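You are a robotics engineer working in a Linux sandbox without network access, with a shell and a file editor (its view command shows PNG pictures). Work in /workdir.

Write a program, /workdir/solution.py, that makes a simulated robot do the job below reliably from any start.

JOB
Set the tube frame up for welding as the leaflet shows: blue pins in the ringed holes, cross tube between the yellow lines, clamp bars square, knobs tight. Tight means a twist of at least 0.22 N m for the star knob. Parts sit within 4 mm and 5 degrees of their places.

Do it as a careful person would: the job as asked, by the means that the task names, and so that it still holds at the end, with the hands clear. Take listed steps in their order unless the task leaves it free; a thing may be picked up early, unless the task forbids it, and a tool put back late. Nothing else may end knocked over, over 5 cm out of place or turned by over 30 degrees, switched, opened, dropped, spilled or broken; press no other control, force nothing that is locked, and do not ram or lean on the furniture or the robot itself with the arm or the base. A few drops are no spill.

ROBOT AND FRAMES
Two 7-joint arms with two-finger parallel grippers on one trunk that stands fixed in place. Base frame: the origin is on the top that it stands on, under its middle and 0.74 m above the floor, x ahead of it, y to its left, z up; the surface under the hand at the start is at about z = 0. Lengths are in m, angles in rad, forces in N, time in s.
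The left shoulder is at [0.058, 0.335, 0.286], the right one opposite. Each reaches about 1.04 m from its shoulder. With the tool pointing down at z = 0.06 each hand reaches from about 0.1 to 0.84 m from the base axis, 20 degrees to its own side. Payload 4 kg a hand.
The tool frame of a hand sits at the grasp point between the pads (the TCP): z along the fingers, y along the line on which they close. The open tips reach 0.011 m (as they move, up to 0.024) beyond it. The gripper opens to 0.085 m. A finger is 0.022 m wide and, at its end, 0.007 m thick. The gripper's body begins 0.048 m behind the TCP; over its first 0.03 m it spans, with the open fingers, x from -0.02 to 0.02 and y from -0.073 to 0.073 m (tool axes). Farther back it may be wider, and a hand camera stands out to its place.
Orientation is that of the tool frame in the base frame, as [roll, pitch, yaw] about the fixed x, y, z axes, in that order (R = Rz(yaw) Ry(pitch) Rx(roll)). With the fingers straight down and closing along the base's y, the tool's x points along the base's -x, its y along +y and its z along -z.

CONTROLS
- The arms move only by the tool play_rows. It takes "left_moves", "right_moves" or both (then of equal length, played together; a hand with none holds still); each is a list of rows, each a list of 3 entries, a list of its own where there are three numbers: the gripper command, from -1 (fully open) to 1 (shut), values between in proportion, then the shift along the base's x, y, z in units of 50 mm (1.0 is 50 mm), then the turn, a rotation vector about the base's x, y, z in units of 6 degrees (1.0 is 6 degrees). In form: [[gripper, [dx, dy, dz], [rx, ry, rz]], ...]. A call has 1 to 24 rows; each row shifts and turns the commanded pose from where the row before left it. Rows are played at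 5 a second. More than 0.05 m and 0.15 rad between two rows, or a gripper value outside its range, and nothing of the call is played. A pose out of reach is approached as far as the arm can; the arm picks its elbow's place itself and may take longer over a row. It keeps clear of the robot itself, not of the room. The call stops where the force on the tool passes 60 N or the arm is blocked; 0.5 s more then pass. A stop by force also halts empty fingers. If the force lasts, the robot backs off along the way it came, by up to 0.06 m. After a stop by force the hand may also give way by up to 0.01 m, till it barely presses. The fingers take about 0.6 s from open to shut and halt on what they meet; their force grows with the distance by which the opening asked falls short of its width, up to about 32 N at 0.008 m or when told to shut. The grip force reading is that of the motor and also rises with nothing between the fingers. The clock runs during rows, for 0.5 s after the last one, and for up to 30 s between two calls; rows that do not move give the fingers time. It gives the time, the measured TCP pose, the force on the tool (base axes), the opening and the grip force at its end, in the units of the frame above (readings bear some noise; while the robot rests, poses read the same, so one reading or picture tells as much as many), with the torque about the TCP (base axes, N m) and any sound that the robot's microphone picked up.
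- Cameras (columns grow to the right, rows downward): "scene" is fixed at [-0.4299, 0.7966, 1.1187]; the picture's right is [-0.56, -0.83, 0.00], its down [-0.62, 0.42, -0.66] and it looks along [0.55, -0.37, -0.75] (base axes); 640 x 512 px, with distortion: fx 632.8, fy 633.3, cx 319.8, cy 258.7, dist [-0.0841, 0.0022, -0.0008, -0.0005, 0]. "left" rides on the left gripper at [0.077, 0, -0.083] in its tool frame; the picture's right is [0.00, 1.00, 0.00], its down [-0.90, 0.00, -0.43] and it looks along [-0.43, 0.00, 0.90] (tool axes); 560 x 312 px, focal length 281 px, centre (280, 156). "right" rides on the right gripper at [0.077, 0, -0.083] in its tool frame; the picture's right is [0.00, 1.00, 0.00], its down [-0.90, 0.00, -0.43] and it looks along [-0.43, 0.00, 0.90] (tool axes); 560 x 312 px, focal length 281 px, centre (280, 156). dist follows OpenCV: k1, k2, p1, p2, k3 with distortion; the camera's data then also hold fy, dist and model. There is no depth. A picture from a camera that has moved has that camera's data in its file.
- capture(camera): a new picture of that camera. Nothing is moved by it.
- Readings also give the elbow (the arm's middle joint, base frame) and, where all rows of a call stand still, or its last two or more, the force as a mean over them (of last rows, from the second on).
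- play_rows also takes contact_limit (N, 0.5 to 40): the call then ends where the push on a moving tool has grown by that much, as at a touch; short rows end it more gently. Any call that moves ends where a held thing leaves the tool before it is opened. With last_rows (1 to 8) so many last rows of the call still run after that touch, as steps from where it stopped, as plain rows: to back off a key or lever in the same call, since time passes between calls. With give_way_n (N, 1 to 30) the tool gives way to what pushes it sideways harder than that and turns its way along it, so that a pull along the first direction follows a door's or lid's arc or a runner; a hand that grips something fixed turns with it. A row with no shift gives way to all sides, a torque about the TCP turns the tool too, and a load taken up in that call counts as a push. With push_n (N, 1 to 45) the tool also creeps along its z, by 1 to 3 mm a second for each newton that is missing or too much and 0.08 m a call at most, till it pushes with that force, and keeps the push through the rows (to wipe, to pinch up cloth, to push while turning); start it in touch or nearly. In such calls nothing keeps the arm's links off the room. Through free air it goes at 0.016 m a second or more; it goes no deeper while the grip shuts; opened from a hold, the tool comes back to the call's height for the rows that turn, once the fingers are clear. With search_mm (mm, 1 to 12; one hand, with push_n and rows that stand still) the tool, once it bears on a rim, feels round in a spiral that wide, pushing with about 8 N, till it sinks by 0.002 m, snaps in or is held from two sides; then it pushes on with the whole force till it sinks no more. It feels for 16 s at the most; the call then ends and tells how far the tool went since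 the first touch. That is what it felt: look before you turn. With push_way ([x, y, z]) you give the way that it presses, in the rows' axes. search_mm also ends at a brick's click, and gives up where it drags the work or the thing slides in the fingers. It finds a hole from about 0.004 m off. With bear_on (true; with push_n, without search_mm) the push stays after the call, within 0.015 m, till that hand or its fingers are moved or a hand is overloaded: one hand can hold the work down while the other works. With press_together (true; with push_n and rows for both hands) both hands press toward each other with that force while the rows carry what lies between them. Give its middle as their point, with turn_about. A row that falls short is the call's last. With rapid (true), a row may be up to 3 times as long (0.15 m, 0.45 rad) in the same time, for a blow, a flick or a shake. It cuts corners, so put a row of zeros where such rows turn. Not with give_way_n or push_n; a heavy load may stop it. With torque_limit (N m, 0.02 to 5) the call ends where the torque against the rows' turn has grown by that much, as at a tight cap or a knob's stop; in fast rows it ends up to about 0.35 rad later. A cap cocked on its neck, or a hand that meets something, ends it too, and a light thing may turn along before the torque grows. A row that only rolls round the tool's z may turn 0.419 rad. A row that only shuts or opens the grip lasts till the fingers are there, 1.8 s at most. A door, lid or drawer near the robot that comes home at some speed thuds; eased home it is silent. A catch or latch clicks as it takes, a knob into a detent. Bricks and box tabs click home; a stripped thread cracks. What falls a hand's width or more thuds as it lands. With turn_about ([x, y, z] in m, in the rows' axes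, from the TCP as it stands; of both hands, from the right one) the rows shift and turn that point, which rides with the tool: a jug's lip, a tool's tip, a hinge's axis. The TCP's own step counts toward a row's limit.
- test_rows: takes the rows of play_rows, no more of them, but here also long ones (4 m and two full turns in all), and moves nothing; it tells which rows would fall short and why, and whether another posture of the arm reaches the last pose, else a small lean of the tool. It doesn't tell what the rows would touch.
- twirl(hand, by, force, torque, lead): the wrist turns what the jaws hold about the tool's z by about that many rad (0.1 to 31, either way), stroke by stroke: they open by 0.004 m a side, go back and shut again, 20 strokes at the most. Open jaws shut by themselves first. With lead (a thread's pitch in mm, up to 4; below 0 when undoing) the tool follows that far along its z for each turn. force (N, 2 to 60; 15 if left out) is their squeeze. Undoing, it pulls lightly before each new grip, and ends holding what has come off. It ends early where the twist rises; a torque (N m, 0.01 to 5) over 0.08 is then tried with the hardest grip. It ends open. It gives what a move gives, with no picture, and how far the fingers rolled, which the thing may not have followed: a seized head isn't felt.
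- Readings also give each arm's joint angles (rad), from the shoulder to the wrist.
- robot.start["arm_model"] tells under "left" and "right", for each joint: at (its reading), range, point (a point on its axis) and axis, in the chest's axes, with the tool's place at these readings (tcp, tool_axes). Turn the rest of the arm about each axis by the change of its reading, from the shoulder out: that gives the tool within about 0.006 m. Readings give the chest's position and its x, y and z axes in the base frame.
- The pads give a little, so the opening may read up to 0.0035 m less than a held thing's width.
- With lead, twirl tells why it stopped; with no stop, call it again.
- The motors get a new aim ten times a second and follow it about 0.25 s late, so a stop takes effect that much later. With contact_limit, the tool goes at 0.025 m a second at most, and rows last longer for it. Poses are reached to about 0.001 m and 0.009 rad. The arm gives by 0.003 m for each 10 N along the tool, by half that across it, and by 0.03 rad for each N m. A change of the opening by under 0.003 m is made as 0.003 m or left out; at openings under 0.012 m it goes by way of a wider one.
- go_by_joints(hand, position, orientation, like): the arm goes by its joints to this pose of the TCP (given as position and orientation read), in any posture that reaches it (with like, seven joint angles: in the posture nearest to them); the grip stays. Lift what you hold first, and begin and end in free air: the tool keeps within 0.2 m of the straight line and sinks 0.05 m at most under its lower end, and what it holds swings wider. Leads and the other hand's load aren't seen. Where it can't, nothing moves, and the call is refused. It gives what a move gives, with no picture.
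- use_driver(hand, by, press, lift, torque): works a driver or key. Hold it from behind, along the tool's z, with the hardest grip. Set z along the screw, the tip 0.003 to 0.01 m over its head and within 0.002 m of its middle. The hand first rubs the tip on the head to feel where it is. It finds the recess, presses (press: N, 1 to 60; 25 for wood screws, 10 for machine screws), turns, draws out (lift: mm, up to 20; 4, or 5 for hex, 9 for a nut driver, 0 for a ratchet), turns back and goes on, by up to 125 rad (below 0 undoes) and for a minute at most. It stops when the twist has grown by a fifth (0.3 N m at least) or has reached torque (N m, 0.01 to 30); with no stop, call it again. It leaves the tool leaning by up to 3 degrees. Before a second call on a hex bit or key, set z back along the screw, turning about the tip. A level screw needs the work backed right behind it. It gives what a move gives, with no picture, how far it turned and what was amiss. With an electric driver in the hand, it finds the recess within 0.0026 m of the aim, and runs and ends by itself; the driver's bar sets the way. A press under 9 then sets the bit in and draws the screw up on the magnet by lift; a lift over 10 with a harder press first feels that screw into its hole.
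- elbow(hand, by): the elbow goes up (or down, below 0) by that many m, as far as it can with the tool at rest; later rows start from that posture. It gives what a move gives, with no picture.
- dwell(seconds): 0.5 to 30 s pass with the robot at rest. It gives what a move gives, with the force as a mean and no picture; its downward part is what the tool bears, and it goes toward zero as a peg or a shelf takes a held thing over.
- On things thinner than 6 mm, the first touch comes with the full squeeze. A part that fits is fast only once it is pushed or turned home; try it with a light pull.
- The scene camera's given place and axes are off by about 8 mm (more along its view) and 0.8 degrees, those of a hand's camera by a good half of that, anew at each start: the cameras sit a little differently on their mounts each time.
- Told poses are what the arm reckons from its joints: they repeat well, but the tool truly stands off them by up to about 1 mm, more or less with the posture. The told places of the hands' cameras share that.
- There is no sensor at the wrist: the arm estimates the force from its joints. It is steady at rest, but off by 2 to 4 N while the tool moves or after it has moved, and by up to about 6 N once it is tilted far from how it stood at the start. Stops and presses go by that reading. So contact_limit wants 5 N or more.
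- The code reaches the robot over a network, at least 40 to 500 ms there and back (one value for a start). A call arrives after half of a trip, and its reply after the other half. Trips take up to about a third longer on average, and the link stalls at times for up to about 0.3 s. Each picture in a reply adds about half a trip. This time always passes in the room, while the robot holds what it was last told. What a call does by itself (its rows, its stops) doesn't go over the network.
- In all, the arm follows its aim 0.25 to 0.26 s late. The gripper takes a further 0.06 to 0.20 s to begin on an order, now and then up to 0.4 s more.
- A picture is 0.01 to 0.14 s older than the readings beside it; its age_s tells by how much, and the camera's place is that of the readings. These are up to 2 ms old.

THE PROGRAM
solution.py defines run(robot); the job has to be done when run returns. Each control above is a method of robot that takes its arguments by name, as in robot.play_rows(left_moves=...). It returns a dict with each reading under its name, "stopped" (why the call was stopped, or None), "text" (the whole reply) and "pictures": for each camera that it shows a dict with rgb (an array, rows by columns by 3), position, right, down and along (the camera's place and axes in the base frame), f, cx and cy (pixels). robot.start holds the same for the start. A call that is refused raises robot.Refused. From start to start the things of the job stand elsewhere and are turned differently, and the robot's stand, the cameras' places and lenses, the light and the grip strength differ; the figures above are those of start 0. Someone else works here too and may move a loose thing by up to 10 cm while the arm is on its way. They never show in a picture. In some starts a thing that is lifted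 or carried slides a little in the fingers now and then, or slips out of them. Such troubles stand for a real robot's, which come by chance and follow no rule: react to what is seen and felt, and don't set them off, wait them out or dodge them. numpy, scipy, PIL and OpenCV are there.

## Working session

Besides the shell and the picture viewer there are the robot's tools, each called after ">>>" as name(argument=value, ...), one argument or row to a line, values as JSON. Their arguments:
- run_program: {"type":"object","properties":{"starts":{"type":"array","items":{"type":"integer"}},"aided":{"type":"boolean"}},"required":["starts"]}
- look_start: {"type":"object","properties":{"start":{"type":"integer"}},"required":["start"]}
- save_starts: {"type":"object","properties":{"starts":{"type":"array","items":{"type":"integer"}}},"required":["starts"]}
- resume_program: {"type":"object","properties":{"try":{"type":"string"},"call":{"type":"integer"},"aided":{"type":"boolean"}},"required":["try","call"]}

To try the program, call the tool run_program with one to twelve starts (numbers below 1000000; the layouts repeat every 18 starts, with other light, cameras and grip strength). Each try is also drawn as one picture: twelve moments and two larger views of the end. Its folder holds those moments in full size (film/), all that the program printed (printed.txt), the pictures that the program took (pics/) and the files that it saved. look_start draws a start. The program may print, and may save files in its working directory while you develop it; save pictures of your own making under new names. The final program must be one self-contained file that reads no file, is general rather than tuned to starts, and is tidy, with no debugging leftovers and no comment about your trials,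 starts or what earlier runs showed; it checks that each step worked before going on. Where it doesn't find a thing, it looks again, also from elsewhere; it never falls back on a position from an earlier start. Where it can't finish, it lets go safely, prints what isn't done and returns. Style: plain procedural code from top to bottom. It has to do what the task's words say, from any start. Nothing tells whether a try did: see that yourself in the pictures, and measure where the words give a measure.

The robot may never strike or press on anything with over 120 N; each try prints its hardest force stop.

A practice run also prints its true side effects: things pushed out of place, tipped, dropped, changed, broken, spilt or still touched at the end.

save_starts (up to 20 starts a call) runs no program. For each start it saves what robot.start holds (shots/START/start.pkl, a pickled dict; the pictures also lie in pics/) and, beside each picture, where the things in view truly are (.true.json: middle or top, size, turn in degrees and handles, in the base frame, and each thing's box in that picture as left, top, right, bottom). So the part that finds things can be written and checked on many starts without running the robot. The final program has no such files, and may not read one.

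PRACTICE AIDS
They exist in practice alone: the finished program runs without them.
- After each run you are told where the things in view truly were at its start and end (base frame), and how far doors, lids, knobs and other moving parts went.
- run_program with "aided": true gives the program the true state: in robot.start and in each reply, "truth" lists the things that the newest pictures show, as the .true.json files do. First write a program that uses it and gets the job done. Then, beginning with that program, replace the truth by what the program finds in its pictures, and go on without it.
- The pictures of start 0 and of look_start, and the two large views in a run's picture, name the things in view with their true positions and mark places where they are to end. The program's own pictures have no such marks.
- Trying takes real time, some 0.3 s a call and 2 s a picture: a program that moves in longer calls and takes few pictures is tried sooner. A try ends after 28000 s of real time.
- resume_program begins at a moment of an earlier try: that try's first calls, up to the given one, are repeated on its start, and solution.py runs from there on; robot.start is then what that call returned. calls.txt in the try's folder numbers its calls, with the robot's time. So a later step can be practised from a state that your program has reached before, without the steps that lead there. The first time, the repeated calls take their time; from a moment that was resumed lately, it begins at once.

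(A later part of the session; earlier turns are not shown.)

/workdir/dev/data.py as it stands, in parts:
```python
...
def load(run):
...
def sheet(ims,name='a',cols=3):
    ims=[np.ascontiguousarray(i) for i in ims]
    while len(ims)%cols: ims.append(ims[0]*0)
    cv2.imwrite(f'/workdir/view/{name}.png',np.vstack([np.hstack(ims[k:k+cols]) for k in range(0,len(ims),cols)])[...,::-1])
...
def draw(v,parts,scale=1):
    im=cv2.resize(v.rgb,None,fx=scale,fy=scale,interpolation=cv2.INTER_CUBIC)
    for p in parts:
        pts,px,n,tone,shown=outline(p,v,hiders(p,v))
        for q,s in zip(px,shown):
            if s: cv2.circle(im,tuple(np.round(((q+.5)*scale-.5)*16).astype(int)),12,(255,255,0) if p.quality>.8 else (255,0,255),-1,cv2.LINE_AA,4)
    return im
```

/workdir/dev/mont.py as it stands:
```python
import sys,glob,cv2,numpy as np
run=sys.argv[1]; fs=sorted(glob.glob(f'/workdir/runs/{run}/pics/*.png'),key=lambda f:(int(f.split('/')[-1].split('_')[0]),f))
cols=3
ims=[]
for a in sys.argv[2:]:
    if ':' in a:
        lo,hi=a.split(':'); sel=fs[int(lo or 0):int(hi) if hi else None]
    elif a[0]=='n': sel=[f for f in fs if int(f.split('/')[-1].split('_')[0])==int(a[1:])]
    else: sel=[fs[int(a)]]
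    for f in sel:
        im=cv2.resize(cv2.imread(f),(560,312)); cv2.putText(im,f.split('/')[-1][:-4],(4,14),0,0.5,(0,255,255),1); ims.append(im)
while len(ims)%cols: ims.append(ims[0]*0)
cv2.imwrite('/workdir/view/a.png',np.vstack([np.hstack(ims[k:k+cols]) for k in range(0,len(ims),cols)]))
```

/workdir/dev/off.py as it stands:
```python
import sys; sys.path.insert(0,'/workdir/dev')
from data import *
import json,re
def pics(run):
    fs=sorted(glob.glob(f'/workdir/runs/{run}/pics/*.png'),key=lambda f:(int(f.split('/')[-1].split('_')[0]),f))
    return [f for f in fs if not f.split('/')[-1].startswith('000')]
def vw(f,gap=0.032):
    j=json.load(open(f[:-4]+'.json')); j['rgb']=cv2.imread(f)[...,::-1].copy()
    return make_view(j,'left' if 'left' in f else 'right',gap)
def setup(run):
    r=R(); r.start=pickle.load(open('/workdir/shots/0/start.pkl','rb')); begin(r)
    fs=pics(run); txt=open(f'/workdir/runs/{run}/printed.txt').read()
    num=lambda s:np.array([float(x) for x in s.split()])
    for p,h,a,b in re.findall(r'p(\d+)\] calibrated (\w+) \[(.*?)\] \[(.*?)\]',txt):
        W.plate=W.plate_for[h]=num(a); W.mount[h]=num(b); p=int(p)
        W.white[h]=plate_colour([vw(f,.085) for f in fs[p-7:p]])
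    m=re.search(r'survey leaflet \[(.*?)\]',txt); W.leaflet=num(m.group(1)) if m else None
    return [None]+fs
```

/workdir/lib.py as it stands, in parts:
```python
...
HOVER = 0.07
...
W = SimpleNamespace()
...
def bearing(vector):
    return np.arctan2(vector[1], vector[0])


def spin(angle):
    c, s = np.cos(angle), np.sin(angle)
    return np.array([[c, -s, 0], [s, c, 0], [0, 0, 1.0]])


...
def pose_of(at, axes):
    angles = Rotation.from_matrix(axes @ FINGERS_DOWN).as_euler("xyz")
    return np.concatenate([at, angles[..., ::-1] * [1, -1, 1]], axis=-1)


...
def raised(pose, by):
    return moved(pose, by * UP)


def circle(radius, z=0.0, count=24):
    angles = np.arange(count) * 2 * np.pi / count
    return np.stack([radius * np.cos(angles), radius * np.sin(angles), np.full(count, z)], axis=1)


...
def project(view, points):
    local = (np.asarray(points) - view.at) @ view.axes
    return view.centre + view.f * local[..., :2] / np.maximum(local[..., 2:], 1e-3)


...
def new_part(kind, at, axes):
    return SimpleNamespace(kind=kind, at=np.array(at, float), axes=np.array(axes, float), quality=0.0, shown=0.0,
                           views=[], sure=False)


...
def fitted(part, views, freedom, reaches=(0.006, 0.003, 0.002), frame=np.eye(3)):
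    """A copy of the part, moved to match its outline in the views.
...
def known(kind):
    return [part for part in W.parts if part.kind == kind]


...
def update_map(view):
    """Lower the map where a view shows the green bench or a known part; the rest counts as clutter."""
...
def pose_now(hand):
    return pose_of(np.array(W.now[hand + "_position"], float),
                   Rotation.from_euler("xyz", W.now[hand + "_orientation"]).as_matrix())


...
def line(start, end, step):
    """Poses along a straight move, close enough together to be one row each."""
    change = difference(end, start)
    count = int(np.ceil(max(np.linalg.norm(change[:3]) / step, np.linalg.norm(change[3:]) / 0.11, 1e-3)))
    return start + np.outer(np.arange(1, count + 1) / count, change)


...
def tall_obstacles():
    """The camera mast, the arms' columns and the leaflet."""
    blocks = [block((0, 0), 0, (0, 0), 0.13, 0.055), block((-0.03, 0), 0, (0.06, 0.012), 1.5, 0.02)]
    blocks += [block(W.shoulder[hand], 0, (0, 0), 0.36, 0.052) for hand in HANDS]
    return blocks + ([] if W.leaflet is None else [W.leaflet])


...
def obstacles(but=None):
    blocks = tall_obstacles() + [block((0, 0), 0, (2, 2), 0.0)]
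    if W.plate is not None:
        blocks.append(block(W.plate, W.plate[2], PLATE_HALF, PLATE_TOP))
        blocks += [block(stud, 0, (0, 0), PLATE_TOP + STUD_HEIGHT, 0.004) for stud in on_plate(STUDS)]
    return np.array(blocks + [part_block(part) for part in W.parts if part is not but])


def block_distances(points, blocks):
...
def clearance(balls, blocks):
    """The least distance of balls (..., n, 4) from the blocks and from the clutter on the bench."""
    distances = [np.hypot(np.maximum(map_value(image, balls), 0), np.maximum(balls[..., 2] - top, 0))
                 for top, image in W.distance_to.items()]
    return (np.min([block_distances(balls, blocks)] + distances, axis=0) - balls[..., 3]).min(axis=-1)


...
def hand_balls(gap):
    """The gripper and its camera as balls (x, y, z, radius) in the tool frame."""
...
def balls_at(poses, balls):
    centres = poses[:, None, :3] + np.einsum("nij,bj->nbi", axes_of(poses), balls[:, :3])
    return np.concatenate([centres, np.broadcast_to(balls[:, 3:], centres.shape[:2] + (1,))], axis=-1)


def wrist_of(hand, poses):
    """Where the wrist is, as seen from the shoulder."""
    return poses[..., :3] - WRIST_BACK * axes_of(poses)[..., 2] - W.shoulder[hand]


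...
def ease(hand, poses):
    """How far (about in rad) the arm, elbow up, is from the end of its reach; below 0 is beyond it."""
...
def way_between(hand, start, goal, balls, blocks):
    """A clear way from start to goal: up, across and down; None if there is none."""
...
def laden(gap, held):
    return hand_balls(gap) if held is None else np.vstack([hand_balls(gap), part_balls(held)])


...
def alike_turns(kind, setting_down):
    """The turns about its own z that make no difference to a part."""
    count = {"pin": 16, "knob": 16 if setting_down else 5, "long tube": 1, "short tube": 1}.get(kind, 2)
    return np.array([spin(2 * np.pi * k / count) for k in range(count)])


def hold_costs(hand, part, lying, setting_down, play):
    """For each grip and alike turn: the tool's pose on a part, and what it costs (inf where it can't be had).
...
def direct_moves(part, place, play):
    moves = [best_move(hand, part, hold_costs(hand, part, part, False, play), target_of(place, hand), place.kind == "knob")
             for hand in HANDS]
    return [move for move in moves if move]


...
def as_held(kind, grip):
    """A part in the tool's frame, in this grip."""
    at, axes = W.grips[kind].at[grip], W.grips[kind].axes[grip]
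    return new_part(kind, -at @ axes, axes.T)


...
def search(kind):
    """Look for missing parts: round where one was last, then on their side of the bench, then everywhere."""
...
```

View /workdir/view/a.png

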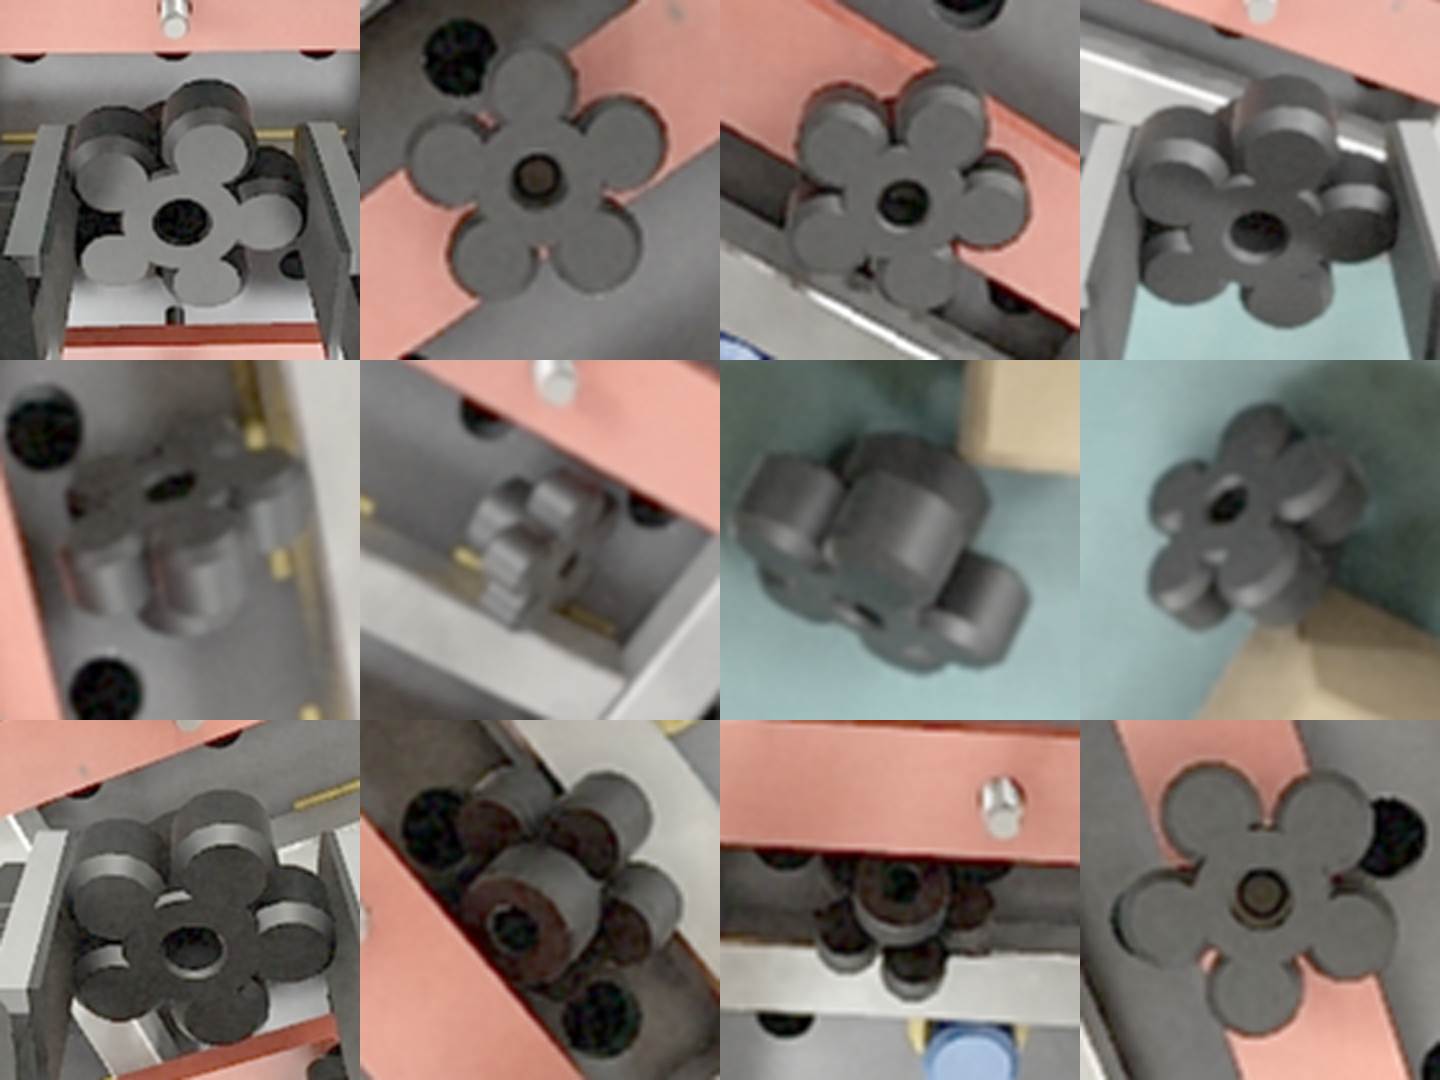

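```bash
cd /workdir && for s in 18 19 21 22 23 24 25; do grep -v "check OK\|plainly" runs/015_start$s/printed.txt | grep -B4 -A7 "Trying again: the \(pin\|clamp\|fingers\)" | grep -v "^ *$" | cut -c1-175 | sed "s/^/$s /"; done | head -60; grep -h "in hand" runs/015_start*/printed.txt | python3 -c "
import sys,re,collections,numpy as np
d=collections.defaultdict(list)
for l in sys.stdin:
    m=re.search(r'in hand \[(.*?)\] turn \[(.*?)\] (NOT SEEN)? ?(.*?) at .*err \[(.*?)\] mm tilt (\d+)',l)
    if m: d[m.group(4)].append((np.array(m.group(1).split(),float),np.array(m.group(2).split(),float)[1],np.array(m.group(5).split(),float),bool(m.group(3)),int(m.group(6))))
for k,v in d.items():
    e=np.array([x[2] for x in v]); print(k,len(v),'unseen',sum(x[3] for x in v),'rms err',np.sqrt((e**2).mean(0)).round(1),'max',np.abs(e).max(0))
    for x in v:
        if np.abs(x[0]).max()>2.5 or abs(x[1])>3 or np.abs(x[2]).max()>2.5 or x[4]>2: print('    ',x)
"
```

```text
19 [227 334s p39]    text play_rows the left tool went since the first touch: [-0.001, 0.0003, -0.0145] stopped in row 3 (left hand): it sank and bears again, or is held from two
19 [228 340s p39]   lowered [-0.7  0.6 -1.1 -5.3 -1.7 -1.5] [-0.1, 1.6, 4.5]
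19 [231 344s p40] MOVE long tube (0, 0.0775) left cost 0.10 pick [ 0.4971  0.5483  0.0278  2.9294 -0.      0.    ] put [ 0.4549  0.1236  0.0638 -1.7821 -0.      0.    ] play 0.01
19 [235 351s p41]   again long tube at [0.4973 0.549  0.01  ] yaw 167.9 up 1.000 q1.00 s1.00 sure | err [-1.7 -0.  -0. ] mm tilt 0 yaw -12.0
19 Trying again: the fingers met something beside the long tube.
19 [243 361s p41] recover left [ 0.4973  0.5495  0.0423  2.9266  0.003  -0.0016] 0.037
19 [244 363s p41] examine long tube at [0.4973 0.549  0.01  ] yaw 167.9 up 1.000 q1.00 s1.00 | err [50.3  6.  -0. ] mm tilt 0 yaw -12.0
19 [250 370s p43]    -> long tube at [0.5441 0.6525 0.01  ] yaw 169.3 up 1.000 q0.95 s1.00 sure | err [-0.9 -0.5 -0. ] mm tilt 0 yaw -11.0
19 [250 370s p43]    -> long tube at [0.4461 0.5438 0.01  ] yaw 168.0 up 1.000 q0.93 s1.00 sure | err [-0.9  0.8 -0. ] mm tilt 0 yaw -12.0
19 [250 370s p43] MOVE long tube (0, 0.0775) left cost 0.15 pick [ 0.5441  0.6525  0.0278 -0.1874  0.      0.    ] put [ 0.4549  0.1236  0.0638  1.3595 -0.      0.    ] play 0.01
19 [260 390s p44]   again long tube at [0.5443 0.6535 0.01  ] yaw 169.5 up 1.000 q0.95 s1.00 sure | err [-0.7  0.5 -0. ] mm tilt 0 yaw -11.0
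19 [264 395s p44]   picked gap 0.0201 held [-0.      0.      0.0176]
23 [479 677s p72] MOVE clamp bar [0.075 0.   ] left cost 0.89 pick [ 0.164  -0.2769  0.0272  2.6198  0.2    -0.    ] put [0.3799 0.034  0.0832 2.6101 0.2    0.    ] play 0.016 di
23 [483 684s p73]   again clamp bar at [ 0.1164 -0.2496  0.005 ] yaw -30.1 up 1.000 q0.93 s0.98 sure | err [-0.6  0.4  0. ] mm tilt 0 yaw -120.0
23 [487 688s p73]   picked gap 0.0281 held [-0.0482  0.      0.033 ]
23 [488 688s p73]    stop play_rows stopped in row 7 (left hand): the held thing left the tool; the commanded pose is now the measured one
23 Trying again: the clamp bar slipped out of the left hand.
23 [488 690s p73] recover left [ 0.1629 -0.2763  0.0981  2.6176  0.2     0.0016] 0.0
23 [490 693s p73] search clamp bar
23 [496 699s p75] MOVE clamp bar [0.075 0.   ] left cost 0.82 pick [ 0.1671 -0.2804  0.0272  2.6069  0.2    -0.    ] put [0.3799 0.034  0.0832 2.6101 0.2    0.    ] play 0.016 di
23 [500 704s p76]   again clamp bar at [ 0.1197 -0.2524  0.005 ] yaw -30.7 up 1.000 q1.00 s1.00 sure | err [-0.3  0.6  0. ] mm tilt 0 yaw -121.0
23 [505 710s p76]   picked gap 0.0281 held [-0.0492  0.      0.0329]
23 [509 716s p77]   in hand [-0.2  0.1  0.5] turn [ 0.  -0.2  0.1]  clamp bar at [0.3325 0.0617 0.1304] yaw 149.7 up 1.000 q0.00 s0.00 | err [-0.5  0.7 -0.6] mm tilt 0 yaw -120.0
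23 [517 728s p77]   lowered [-0.3 -0.2 -0.7  0.8  4.4 -1.7] [-1.4, 1.7, 3.4]
24 [194 326s p34] MOVE pin [ 0.1 -0.1] left cost 0.37 pick [ 0.1168 -0.1737  0.0521  2.7489  0.4    -0.    ] put [0.1925 0.0954 0.0661 3.1306 0.4    0.    ] play 0.016 direct cpu
24 [200 335s p35]   again pin at [ 0.1098 -0.1718  0.033 ] yaw -1.5 up 1.000 q1.00 s1.00 sure | err [-0.2  0.2 -0. ] mm tilt 0 yaw -136.0
24 [204 341s p35]   picked gap 0.0248 held [0.0001 0.     0.0202]
24 [205 341s p35]    stop play_rows stopped in row 5 (left hand): the held thing left the tool; the commanded pose is now the measured one
24 Trying again: the pin slipped out of the left hand.
24 [205 343s p35] recover left [ 0.1168 -0.1757  0.1075  2.7496  0.394   0.0036] 0.0
24 [207 346s p35] search pin
24 [213 355s p37] MOVE pin [ 0.1 -0.1] left cost 0.37 pick [ 0.1157 -0.1745  0.0521  2.7488  0.4    -0.    ] put [0.1925 0.0954 0.0661 3.1306 0.4    0.    ] play 0.016 direct cpu
24 [220 367s p38]   again pin at [ 0.1089 -0.1715  0.033 ] yaw -1.2 up 1.000 q1.00 s1.00 sure | err [-0.1  0.5 -0. ] mm tilt 0 yaw -132.0
24 [228 378s p38]   picked gap 0.0248 held [0.0006 0.     0.0207]
24 [233 386s p39]   in hand [-0.5  0.1  1. ] turn [-0.  -0.3  0. ]  pin at [0.1835 0.0953 0.1157] yaw 179.1 up 1.000 q0.00 s0.00 | err [-1.5  0.2 -1.3] mm tilt 0 yaw -111.0
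24 [241 399s p39]   lowered [-0.8  0.2 -0.9 -6.   2.5  1.6] [-1.0, 2.0, 7.5]
24 --
24 [364 602s p56]   in hand [ 0.7 -0.  -0.1] turn [-0.   0.1  0. ]  short tube at [0.4184 0.183  0.1164] yaw -45.4 up 1.000 q0.00 s0.00 | err [ 1.4 -0.   0.4] mm tilt 0 yaw 135.0
24 [367 609s p56]   lowered [ 0.1 -0.3 -0.  -2.6 -1.4 -3.6] [1.4, 1.7, 6.1]
24 [370 613s p57] MOVE cross tube (0, 0) left cost 0.12 pick [ 0.6417  0.2087  0.0295 -2.5797  0.2    -0.    ] put [0.3291 0.0914 0.0655 2.3452 0.2    0.    ] play 0.016 direct c
24 [374 620s p58]   again cross tube at [0.6393 0.2062 0.01  ] yaw 33.0 up 1.000 q1.00 s1.00 sure | err [ 0.3  0.2 -0. ] mm tilt 0 yaw -148.0
24 Trying again: the fingers met something beside the cross tube.
24 [382 632s p58] recover left [ 0.6452  0.2054  0.044  -2.5746  0.199   0.0136] 0.0365
24 [383 634s p58] examine cross tube at [0.6393 0.2062 0.01  ] yaw 33.0 up 1.000 q1.00 s1.00 | err [16.3 49.2 -0. ] mm tilt 0 yaw -148.0
24 [392 648s p60]    -> cross tube at [0.6228 0.1571 0.01  ] yaw 32.3 up 1.000 q0.95 s1.00 sure | err [-0.2  0.1  0. ] mm tilt 0 yaw -148.0
24 [392 648s p60] MOVE cross tube (0, 0) left cost 0.18 pick [0.6198 0.1552 0.0295 0.5633 0.2    0.    ] put [0.3291 0.0914 0.0655 2.3452 0.2    0.    ] play 0.016 direct cpu 0.1
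24 [396 652s p61]   again cross tube at [0.6228 0.1568 0.01  ] yaw 32.2 up 1.000 q0.95 s1.00 sure | err [-0.2 -0.2  0. ] mm tilt 0 yaw -148.0
24 [402 661s p61]   picked gap 0.02 held [-0.0004  0.      0.0197]
24 [408 670s p62]   in hand [0.6 0.2 2. ] turn [ 0.   0.8 -0. ]  cross tube at [0.3255 0.0946 0.1138] yaw 134.4 up 1.000 q0.00 s0.00 | err [ 0.5 -0.4 -2.2] mm tilt 0 yaw -46.0
pin 42 unseen 0 rms err [0.9 0.7 1.1] max [2.3 1.4 2. ]
long tube 14 unseen 1 rms err [1.9 2.8 4.3] max [5.3 6.3 8.2]
     (array([-0.2,  0.1,  4.2]), np.float64(2.3), array([ 0.2,  0.2, -4.2]), False, 0)
     (array([-6.3, -0.1,  1.5]), np.float64(7.8), array([-1.4, -4.5, -3.2]), False, 1)
     (array([-6. ,  0.4,  5.9]), np.float64(10.4), array([ 1. , -6.3, -6.8]), False, 1)
     (array([ 5.9, -0. ,  4.7]), np.float64(1.9), array([ 5.3,  2.7, -5.2]), False, 0)
     (array([-6. ,  0. ,  6.1]), np.float64(10.2), array([-1.4, -1. , -8.2]), False, 0)
     (array([ 6. , -0.1,  5.4]), np.float64(1.2), array([ 3.9,  5.9, -5.6]), False, 0)
     (array([ 0.1, -0.1,  6.3]), np.float64(8.6), array([-0. , -0.4, -6.8]), False, 0)
short tube 14 unseen 2 rms err [2.6 1.4 0.9] max [8.3 4.4 2.1]
     (array([-9.6,  0. , -0.4]), np.float64(-9.2), array([-8.3,  1.9,  2.1]), False, 1)
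     (array([-6. , -0. ,  0.1]), np.float64(-11.1), array([-4.2,  4.4,  0.2]), False, 1)
cross tube 7 unseen 0 rms err [0.5 0.6 1.4] max [0.9 0.9 2.2]
clamp bar 13 unseen 0 rms err [0.7 0.4 0.6] max [1.3 0.7 1.1]
knob 7 unseen 0 rms err [1.4 2.3 2.2] max [1.7 3.7 3.6]
     (array([-2.4, -0. ,  3.3]), np.float64(-0.0), array([ 0.8,  3.7, -3.6]), False, 0)
     (array([-1.5,  0.1,  2.4]), np.float64(0.2), array([ 1.2,  2.8, -2.8]), False, 0)
```

```bash
cd /workdir && cat > dev/k2.py <<'EOF'
import sys; sys.path.insert(0,'/workdir/dev')
from off import *
def cases(kinds,pat='015_start*'):
    for d in sorted(glob.glob(f'/workdir/runs/{pat}')):
        run=d.split('/')[-1]; txt=open(d+'/printed.txt').read()
        if 'in hand' not in txt: continue
        fs=setup(run)
        for m in re.finditer(r'p(\d+)\]   in hand \[(.*?)\] turn \[(.*?)\] (NOT SEEN)? ?(.*?) at \[(.*?)\] yaw (\S+) .*err \[(.*?)\] mm tilt (\d+) yaw (\S+)',txt):
            kind=m.group(5)
            if kind not in kinds: continue
            num=lambda s:np.array(s.split(),float)
            v=vw(fs[int(m.group(1))],{'knob':.042,'pin':.025,'clamp bar':.028}.get(kind,.02)); W.plate=W.plate_for[v.hand]
            t=new_part(kind,num(m.group(6))-num(m.group(8))/1000,spin(np.radians(float(m.group(7)))))
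            yield run,int(m.group(1)),v,t,num(m.group(2)),num(m.group(3))
if __name__=='__main__':
    ims=[]
    for run,p,v,t,d,turn in cases(('long tube','short tube')):
        s=fitted(t,[v],(0.005, 0.0005, 0.003, 0.005, 0.08, 0.005),frame=v.tool_axes)
        if s.quality<0.85:
            print(run,p,t.kind,d,turn,'q %.2f s %.2f'%(s.quality,s.shown),np.round((s.at-t.at)@v.tool_axes*1000,1))
            ims.append(draw(v,[t]))
    sheet(ims[:12])
EOF
python dev/k2.py
```

```text
015_start18 42 long tube [-0.   0.1  0.2] [0.  0.7 0. ] q 0.85 s 0.23 [ 0.  -0.2  0.5]
015_start18 50 short tube [ 1.3 -0.1 -0.4] [ 0.  -0.4 -0. ] q 0.79 s 0.73 [ 0.2 -0.1 -0.6]
015_start18 53 short tube [0. 0. 0.] [0. 0. 0.] q 0.33 s 0.77 [1.5 0.1 0.3]
015_start19 45 long tube [-0.2  0.1  4.2] [0.  2.3 0. ] q 0.50 s 0.14 [-0.   0.  -0.3]
015_start19 52 long tube [-6.3 -0.1  1.5] [-0.   7.8 -0. ] q 0.67 s 0.18 [ 0.1 -0.3 -0.3]
015_start19 62 short tube [-9.6  0.  -0.4] [-0.  -9.2  0. ] q 0.76 s 0.39 [-0.  -0.   0.9]
015_start21 42 long tube [-6.   0.4  5.9] [ 0.  10.4  0. ] q 0.83 s 0.20 [-0.1  0.2  0.2]
015_start21 56 short tube [0. 0. 0.] [0. 0. 0.] q 0.39 s 0.79 [-0.3 -0.1  0.5]
015_start22 47 long tube [ 5.9 -0.   4.7] [-0.   1.9 -0. ] q 0.75 s 0.18 [0.  0.2 0.1]
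015_start22 54 long tube [-6.   0.   6.1] [ 0.  10.2  0. ] q 0.75 s 0.18 [-0.1  0.1  0.1]
015_start22 64 short tube [0.2 0.1 1.4] [ 0.   1.2 -0. ] q 0.76 s 0.46 [0.9 0.1 1.3]
015_start22 67 short tube [-0.7  0.   0.2] [-0.  -0.5  0. ] q 0.83 s 0.36 [ 0.2 -0.   0.6]
015_start23 43 long tube [ 6.  -0.1  5.4] [-0.   1.2 -0.1] q 0.67 s 0.18 [-0.  -0.   0.2]
015_start23 50 long tube [ 1.  -0.2  1. ] [0.  0.3 0. ] q 0.56 s 0.42 [ 0.5 -0.1  0.6]
015_start23 63 short tube [-0.6 -0.  -0.2] [-0.   0.8 -0. ] q 0.72 s 0.34 [-0.7 -0.  -0.1]
015_start24 45 long tube [ 0.1 -0.1  6.3] [-0.   8.6 -0. ] q 0.83 s 0.20 [-0.   0.1  0. ]
015_start24 49 long tube [ 0.6 -0.   0.8] [ 0. -1.  0.] q 0.81 s 0.40 [0.4 0.1 0.7]
015_start24 56 short tube [ 0.7 -0.  -0.1] [-0.   0.1  0. ] q 0.83 s 0.36 [-0.3  0.   0.2]
015_start25 43 long tube [0. 0. 0.] [0. 0. 0.] q 0.58 s 0.20 [0.  0.  0.2]
015_start25 50 long tube [0.2 0.  0.4] [0.  0.  0.1] q 0.78 s 0.38 [ 0.1 -0.1  0.6]
015_start25 54 short tube [ 0.9  0.1 -0.4] [0.  0.4 0. ] q 0.83 s 0.32 [ 0.8 -0.   0.3]
015_start25 57 short tube [-6.  -0.   0.1] [  0.  -11.1  -0. ] q 0.83 s 0.32 [0.1 0.  0.5]
```

View /workdir/view/a.png

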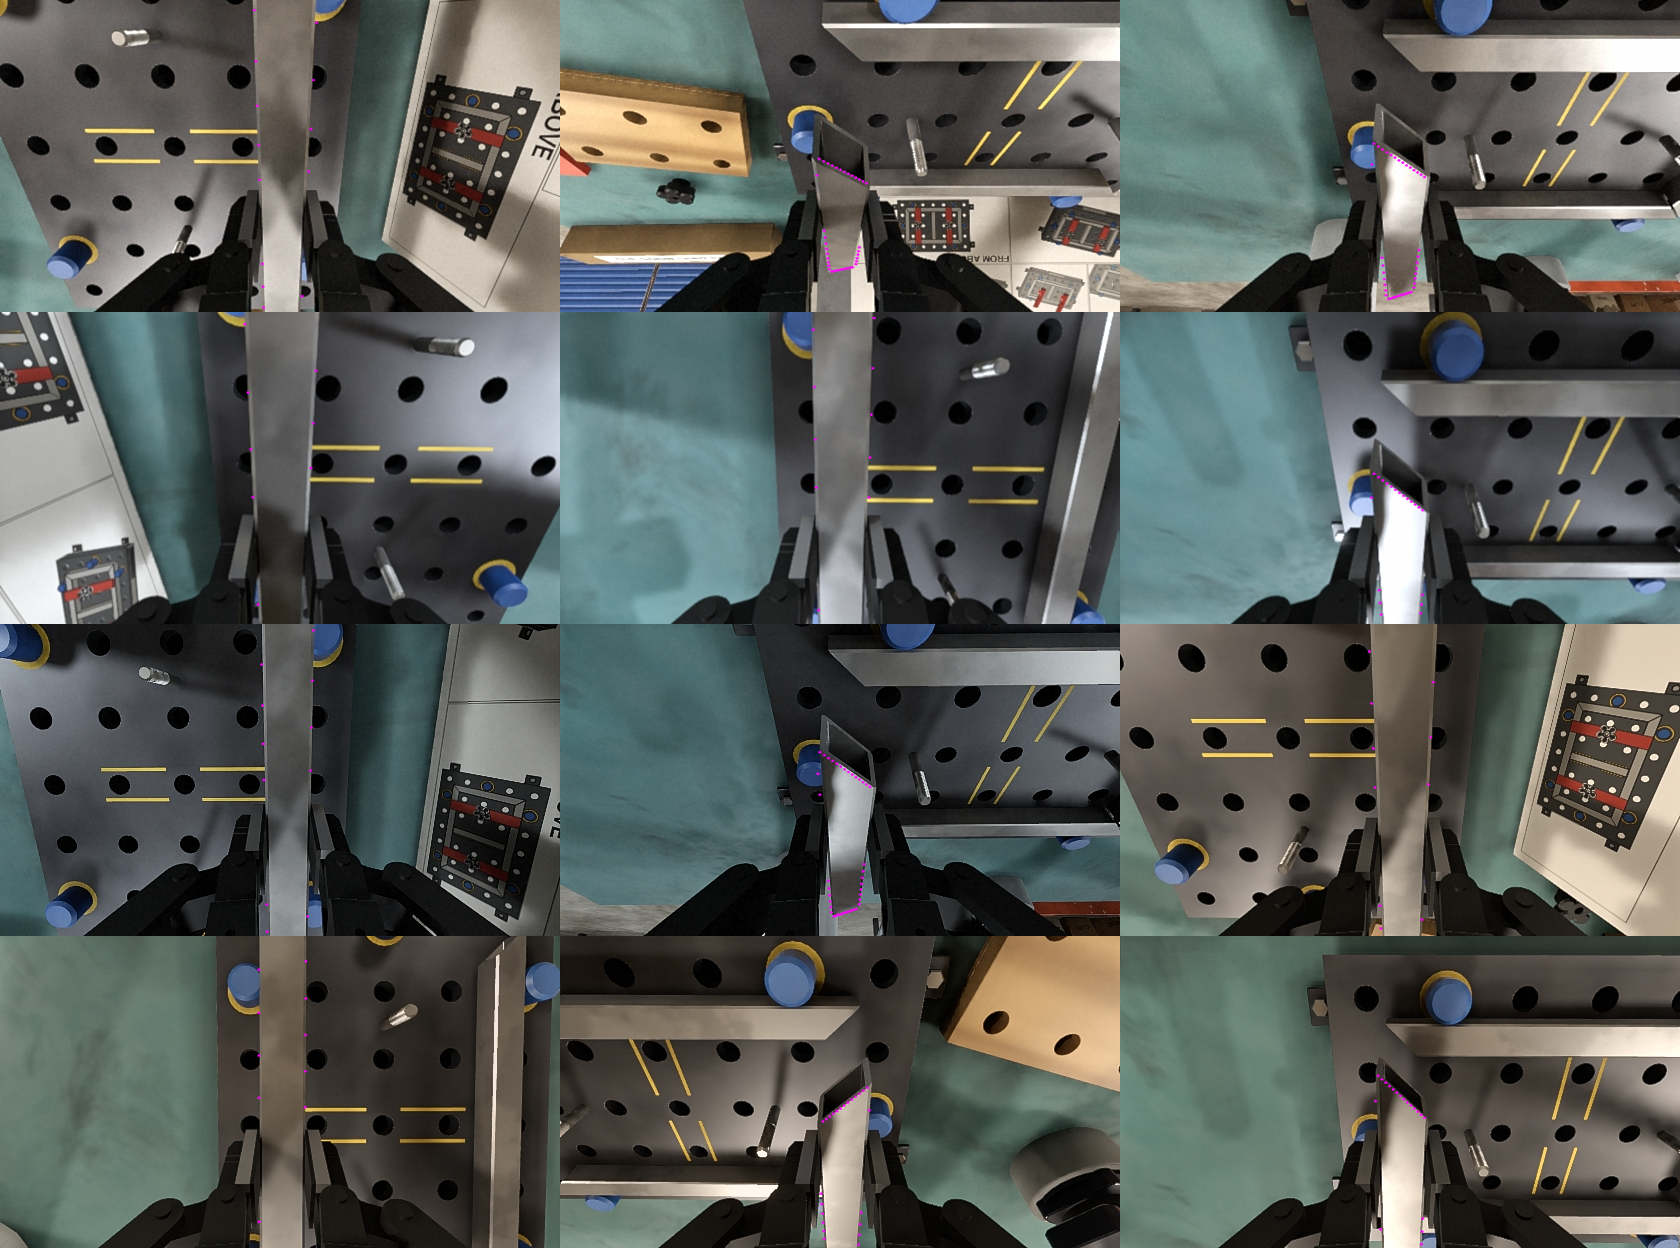

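```bash
cd /workdir && tail -14 runs/015_start20/joints.txt | sed 's/L \[.*\] R/R/' | cut -c1-140; grep -v "check OK" runs/015_start22/printed.txt | grep -B12 -m1 "no way was found" | cut -c1-230;  grep -A16 "survey leaflet" runs/015_start22/printed.txt | grep "bar\|knob\|leaflet" | cut -c1-150; python dev/mont.py 015_start22 10:16
```

```text
29 play_rows 39 R [1.251, 0.829, 0.642, 1.234, -0.487, 1.225, -2.168] [0.4058, 0.1392, 0.1498]
30 elbow 41 R [1.108, 0.785, 0.342, 1.223, -0.257, 1.169, -2.328] [0.4058, 0.1391, 0.1499]
33 play_rows 48 R [1.688, -0.223, -0.012, 2.032, 0.202, 1.365, -1.745] [0.0926, -0.1208, 0.3187]
36 play_rows 51 R [1.464, -0.175, 0.485, 2.3, 0.318, 0.909, -1.168] [0.249, -0.1698, 0.2277]
37 elbow 52 R [1.464, -0.175, 0.483, 2.3, 0.318, 0.909, -1.168] [0.2491, -0.1698, 0.2276]
40 play_rows 56 R [1.96, 0.03, -0.557, 2.135, 0.208, 1.098, -2.229] [-0.0986, -0.1511, 0.2284]
41 elbow 56 R [1.958, 0.028, -0.557, 2.136, 0.206, 1.096, -2.227] [-0.0981, -0.1509, 0.2285]
44 play_rows 63 R [2.075, -0.079, -0.389, 2.208, -0.028, 0.918, -0.106] [-0.1453, -0.174, 0.2285]
46 play_rows 68 R [2.14, -0.168, -0.099, 2.281, -0.023, 1.023, 1.548] [-0.0687, -0.1771, 0.2286]
48 play_rows 73 R [2.25, 0.22, -0.017, 1.773, 0.117, 0.944, -0.49] [-0.2019, 0.0267, 0.2659]
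50 play_rows 78 R [2.491, 0.611, 0.429, 1.154, 0.145, 1.66, -2.105] [-0.1566, 0.087, 0.3037]
53 play_rows 90 R [3.061, 1.127, 2.194, 1.702, -1.141, 1.864, 0.637] [-0.2013, 0.0366, 0.3032]
54 elbow 91 R [3.061, 1.126, 2.192, 1.702, -1.141, 1.864, 0.637] [-0.2014, 0.0367, 0.3034]
56 elbow 92 R [3.061, 1.127, 2.192, 1.702, -1.141, 1.864, 0.637] [-0.2014, 0.0367, 0.3033]
[453 652s p68] MOVE cross tube (0, 0) left cost 0.29 pick [ 0.7215  0.1573  0.0295  0.5932  0.2    -0.    ] put [0.3509 0.1246 0.0655 2.1411 0.2    0.    ] play 0.016 direct cpu 0.1
[458 660s p69]   again cross tube at [0.7076 0.1486 0.01  ] yaw -145.7 up 1.000 q1.00 s1.00 sure | err [ 0.6  0.6 -0. ] mm tilt 0 yaw -146.0
[466 670s p69]   picked gap 0.02 held [0.0205 0.     0.0153]
[470 677s p70]   in hand [ 0.3 -0.1  0.8] turn [-0.  -0.6 -0. ]  cross tube at [0.3599 0.1097 0.1162] yaw 122.7 up 1.000 q0.00 s0.00 | err [-0.1  0.7 -0.8] mm tilt 0 yaw -57.0
[475 684s p70]   lowered [ 0.4 -0.2 -0.7  0.9  4.   0.5] [-1.3, 1.1, 4.1]
[478 688s p71] review
[484 694s p73] MOVE clamp bar [-0.075  0.   ] right cost 0.50 pick [-0.0873 -0.1661  0.0279 -0.6774  0.4     0.    ] put [ 0.4172  0.1591  0.0839 -1.0005  0.4    -0.    ] play 0.016 direct cpu 0.2
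[500 723s p73]   plainly right [2.162, -0.065, -0.175, 2.058, -0.173, 1.22, -1.101]
[503 728s p74]   again clamp bar at [-0.08   -0.1724  0.005 ] yaw 141.4 up 1.000 q0.99 s1.00 sure | err [-0.  -0.4  0. ] mm tilt 0 yaw -129.0
[507 732s p74]   picked gap 0.0281 held [0.0003 0.     0.0251]
[517 752s p75]   in hand [ 0.5 -0.1 -0.2] turn [0.  0.4 0. ]  clamp bar at [0.4215 0.1517 0.1312] yaw -57.4 up 1.000 q0.00 s0.00 | err [-0.5  0.7  0.2] mm tilt 0 yaw -148.0
[520 758s p75]   lowered [ 0.3 -0.2 -0.3  3.6  3.6  3.4] [-1.4, -2.1, 3.5]
Trying again: no way was found to move the clamp bar.
[117 183s p23] survey leaflet [ 0.5851 -0.0786 -2.5713  0.21    0.0965  0.167   0.      1.732 ]
[117 183s p23]    clamp bar at [-0.0801 -0.1719  0.005 ] yaw 141.2 up 1.000 q0.99 s1.00 sure | err [-0.1  0.1  0. ] mm tilt 0 yaw -129.0
[117 183s p23]    clamp bar at [ 0.0016 -0.1476  0.005 ] yaw -63.9 up 1.000 q0.96 s1.00 sure | err [ 0.6 -0.6  0. ] mm tilt 0 yaw -154.0
[117 183s p23]    knob at [ 0.345  -0.1983  0.012 ] yaw 24.2 up 1.000 q0.81 s1.00 | err [ 1.   0.7 -0. ] mm tilt 0 yaw -120.0
[117 183s p23]    knob at [ 0.1887 -0.2799  0.012 ] yaw -16.6 up 1.000 q0.81 s1.00 | err [ 1.7  0.1 -0. ] mm tilt 0 yaw -161.0
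```

View /workdir/view/a.png

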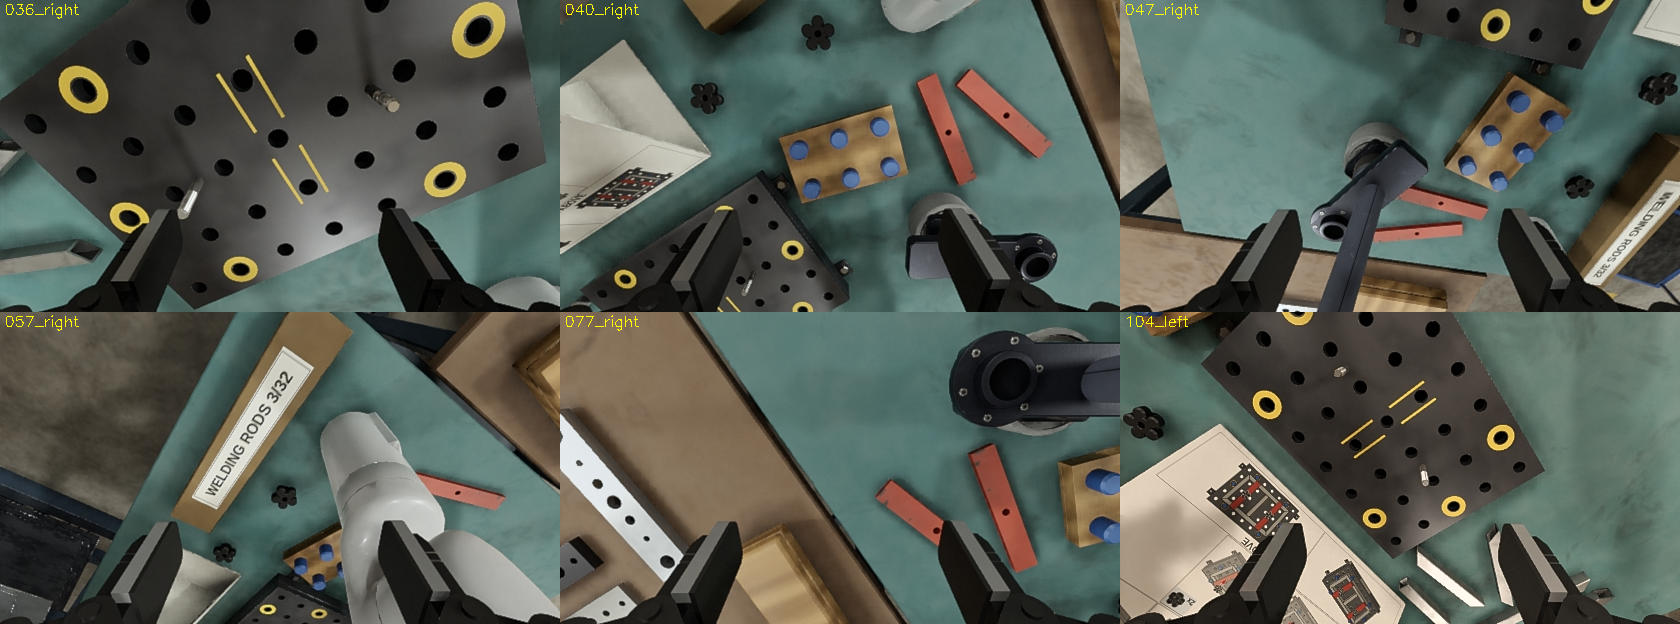

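```bash
cd /workdir && cat > dev/p3.py <<'EOF'
import sys; sys.path.insert(0,'/workdir/dev')
from off import *
np.set_printoptions(precision=3,suppress=True,linewidth=150)
def state(run):
    fs=setup(run); txt=open(f'/workdir/runs/{run}/printed.txt').read()
    n=int(re.search(r'p(\d+)\] survey leaflet',txt).group(1))
    for k,a,y in re.findall(r'p%d\]    (\D*?) at \[(.*?)\] yaw (\S+)'%n,txt):
        W.parts.append(new_part(k,np.array(a.split(),float),spin(np.radians(float(y)))))
    for f in fs[1:n+1]: update_map(vw(f,.085))
    W.active='right'
if __name__=='__main__':
    state('015_start22')
    bar=known('clamp bar')[1]; W.parts=[p for p in W.parts if p.kind=='knob']+[bar]
    W.now=dict(W.now); W.now['right_position']=[.417,.159,.151]
    place=W.places[12]
    for play in (.016,.008):
        poses,costs=hold_costs('right',bar,bar,False,play)
        print(play,np.isfinite(costs).sum())
        for g,s in zip(*np.where(np.isfinite(costs))): print(g,poses[g,s],round(costs[g,s],2),ease('right',poses[g,s][None]))
    for m in direct_moves(bar,place,.016):
        m.play=.016; print(m.hand,m.pick,m.put,m.cost)
        g=W.grips[bar.kind]; lb=laden(.028,as_held(bar.kind,m.grip))
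        print(way_between(m.hand,pose_now(m.hand),raised(m.pick,HOVER),hand_balls(.044),obstacles()) is not None, way_between(m.hand,raised(m.pick,HOVER),raised(m.put,HOVER),lb,obstacles(bar)) is not None)
        print(clearance(balls_at(np.array([raised(m.pick,z) for z in (0,.07,.12,.2,.3)]),lb),obstacles(bar)))
EOF
python dev/p3.py 2>&1 | tail -50
```

```text
0.016 0
0.008 0
```

```bash
cd /workdir && cat > dev/p4.py <<'EOF'
from p3 import *
state('015_start22')
bar=known('clamp bar')[1]; W.parts=[p for p in W.parts if p.kind=='knob']+[bar]
g=W.grips['clamp bar']; frames=bar.axes@alike_turns('clamp bar',False)
for k in range(len(g.at)):
  for s,F in enumerate(frames[:1]):
    ax=F@g.axes[k]
    if ax[2,2]>-.35 or abs(ax[2,1])>.85: continue
    p=pose_of(bar.at+F@g.at[k],ax); e=ease('right',np.array([p,raised(p,.07)]))
    if e.min()<-.25: continue
    b=balls_at(np.array([p,raised(p,.07)]),hand_balls(.044))
    print(p,e,clearance(b,obstacles(bar)),(block_distances(b,tall_obstacles())-b[...,3]).min(axis=1), 'level %.3f'%np.hypot(*wrist_of('right',p)[:2]),'bear %.2f'%bearing(wrist_of('right',p)))
print(W.shoulder)
EOF
cd dev && python p4.py | head -50
```

```text
[-0.02  -0.103  0.025 -1.115 -0.     0.   ] [-0.164  0.072] [-0.031 -0.031] [-0.031 -0.031] level 0.241 bear 1.91
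[-0.022 -0.099  0.027 -1.115  0.2    0.   ] [-0.163 -0.163] [-0.05 -0.05] [-0.05 -0.05] level 0.307 bear 1.94
[-0.011 -0.121  0.027 -1.115  0.2    0.   ] [0.031 0.031] [-0.033 -0.033] [-0.033 -0.033] level 0.282 bear 1.93
[-0.    -0.144  0.027 -1.115  0.2    0.   ] [0.006 0.171] [-0.012 -0.011] [-0.012 -0.011] level 0.257 bear 1.92
[ 0.011 -0.166  0.027 -1.115  0.2    0.   ] [-0.189 -0.009] [0.002 0.012] [0.002 0.012] level 0.232 bear 1.91
[ 0.009 -0.162  0.028 -1.115  0.4    0.   ] [-0.078 -0.078] [-0.027 -0.027] [-0.027 -0.027] level 0.296 bear 1.93
[ 0.02  -0.184  0.028 -1.115  0.4    0.   ] [0.098 0.117] [-0.004 -0.004] [-0.004 -0.004] level 0.271 bear 1.92
[ 0.018 -0.181  0.028  2.026 -0.55   0.   ] [-0.234 -0.234] [-0.045 -0.045] [-0.045 -0.045] level 0.316 bear 1.94
[ 0.009 -0.162  0.028  2.026 -0.4    0.   ] [-0.195 -0.169] [-0.027 -0.027] [-0.027 -0.027] level 0.296 bear 1.93
[ 0.02  -0.184  0.028  2.026 -0.4    0.   ] [-0.205 -0.168] [-0.004 -0.004] [-0.004 -0.004] level 0.271 bear 1.92
[-0.022 -0.099  0.027  2.026 -0.2    0.   ] [-0.171 -0.163] [-0.036 -0.036] [-0.036 -0.036] level 0.307 bear 1.94
[-0.011 -0.121  0.027  2.026 -0.2    0.   ] [-0.175 -0.15 ] [-0.014 -0.014] [-0.014 -0.014] level 0.282 bear 1.93
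[-0.    -0.144  0.027  2.026 -0.2    0.   ] [-0.183 -0.145] [0.004 0.008] [0.008 0.008] level 0.257 bear 1.92
[ 0.011 -0.166  0.027  2.026 -0.2    0.   ] [-0.202 -0.139] [0.004 0.03 ] [0.03 0.03] level 0.232 bear 1.91
[-0.02  -0.103  0.025  2.026 -0.     0.   ] [-0.164 -0.106] [0.002 0.016] [0.002 0.016] level 0.241 bear 1.91
{'left': array([0.06 , 0.33 , 0.286]), 'right': array([ 0.06 , -0.33 ,  0.286])}
```

```bash
cd /workdir && cat > dev/p5.py <<'EOF'
from p3 import *
state('015_start22'); fs=setup('015_start22')
st=pickle.load(open('/workdir/shots/4/start.pkl','rb')); print(st['arm_model']['right']['range'])
ims=[]
def wire(v,pts,col):
    px=project(v,np.array(pts,float)); 
    for a,b in zip(px[:-1],px[1:]): cv2.line(im,tuple(np.round(a*1.5).astype(int)),tuple(np.round(b*1.5).astype(int)),col,1,cv2.LINE_AA)
for p in (9,10,12,74):
    v=vw(fs[p],.085); im=cv2.resize(v.rgb,None,fx=1.5,fy=1.5); im=np.clip(255*(im/255.)**.6,0,255).astype(np.uint8); print(v.at)
    for z in (.13,.2,.28): wire(v,[(-.11,-.032,z),(.05,-.032,z),(.05,.032,z),(-.11,.032,z),(-.11,-.032,z)],(255,255,0) if z==.13 else (255,0,255))
    wire(v,np.vstack([circle(.055),circle(.055)[:1]]),(0,255,0))
    ims.append(im)
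sheet(ims,cols=2)
EOF
cd dev && python p5.py
```

```text
[[-3.05433, 3.05433], [-2.19911, 2.19911], [-3.05433, 3.05433], [0.03491, 2.53073], [-3.05433, 3.05433], [-2.04204, 2.04204], [-3.05433, 3.05433]]
[ 0.162 -0.218  0.416]
[0.184 0.137 0.388]
[-0.198 -0.011  0.326]
[-0.169 -0.101  0.145]
```

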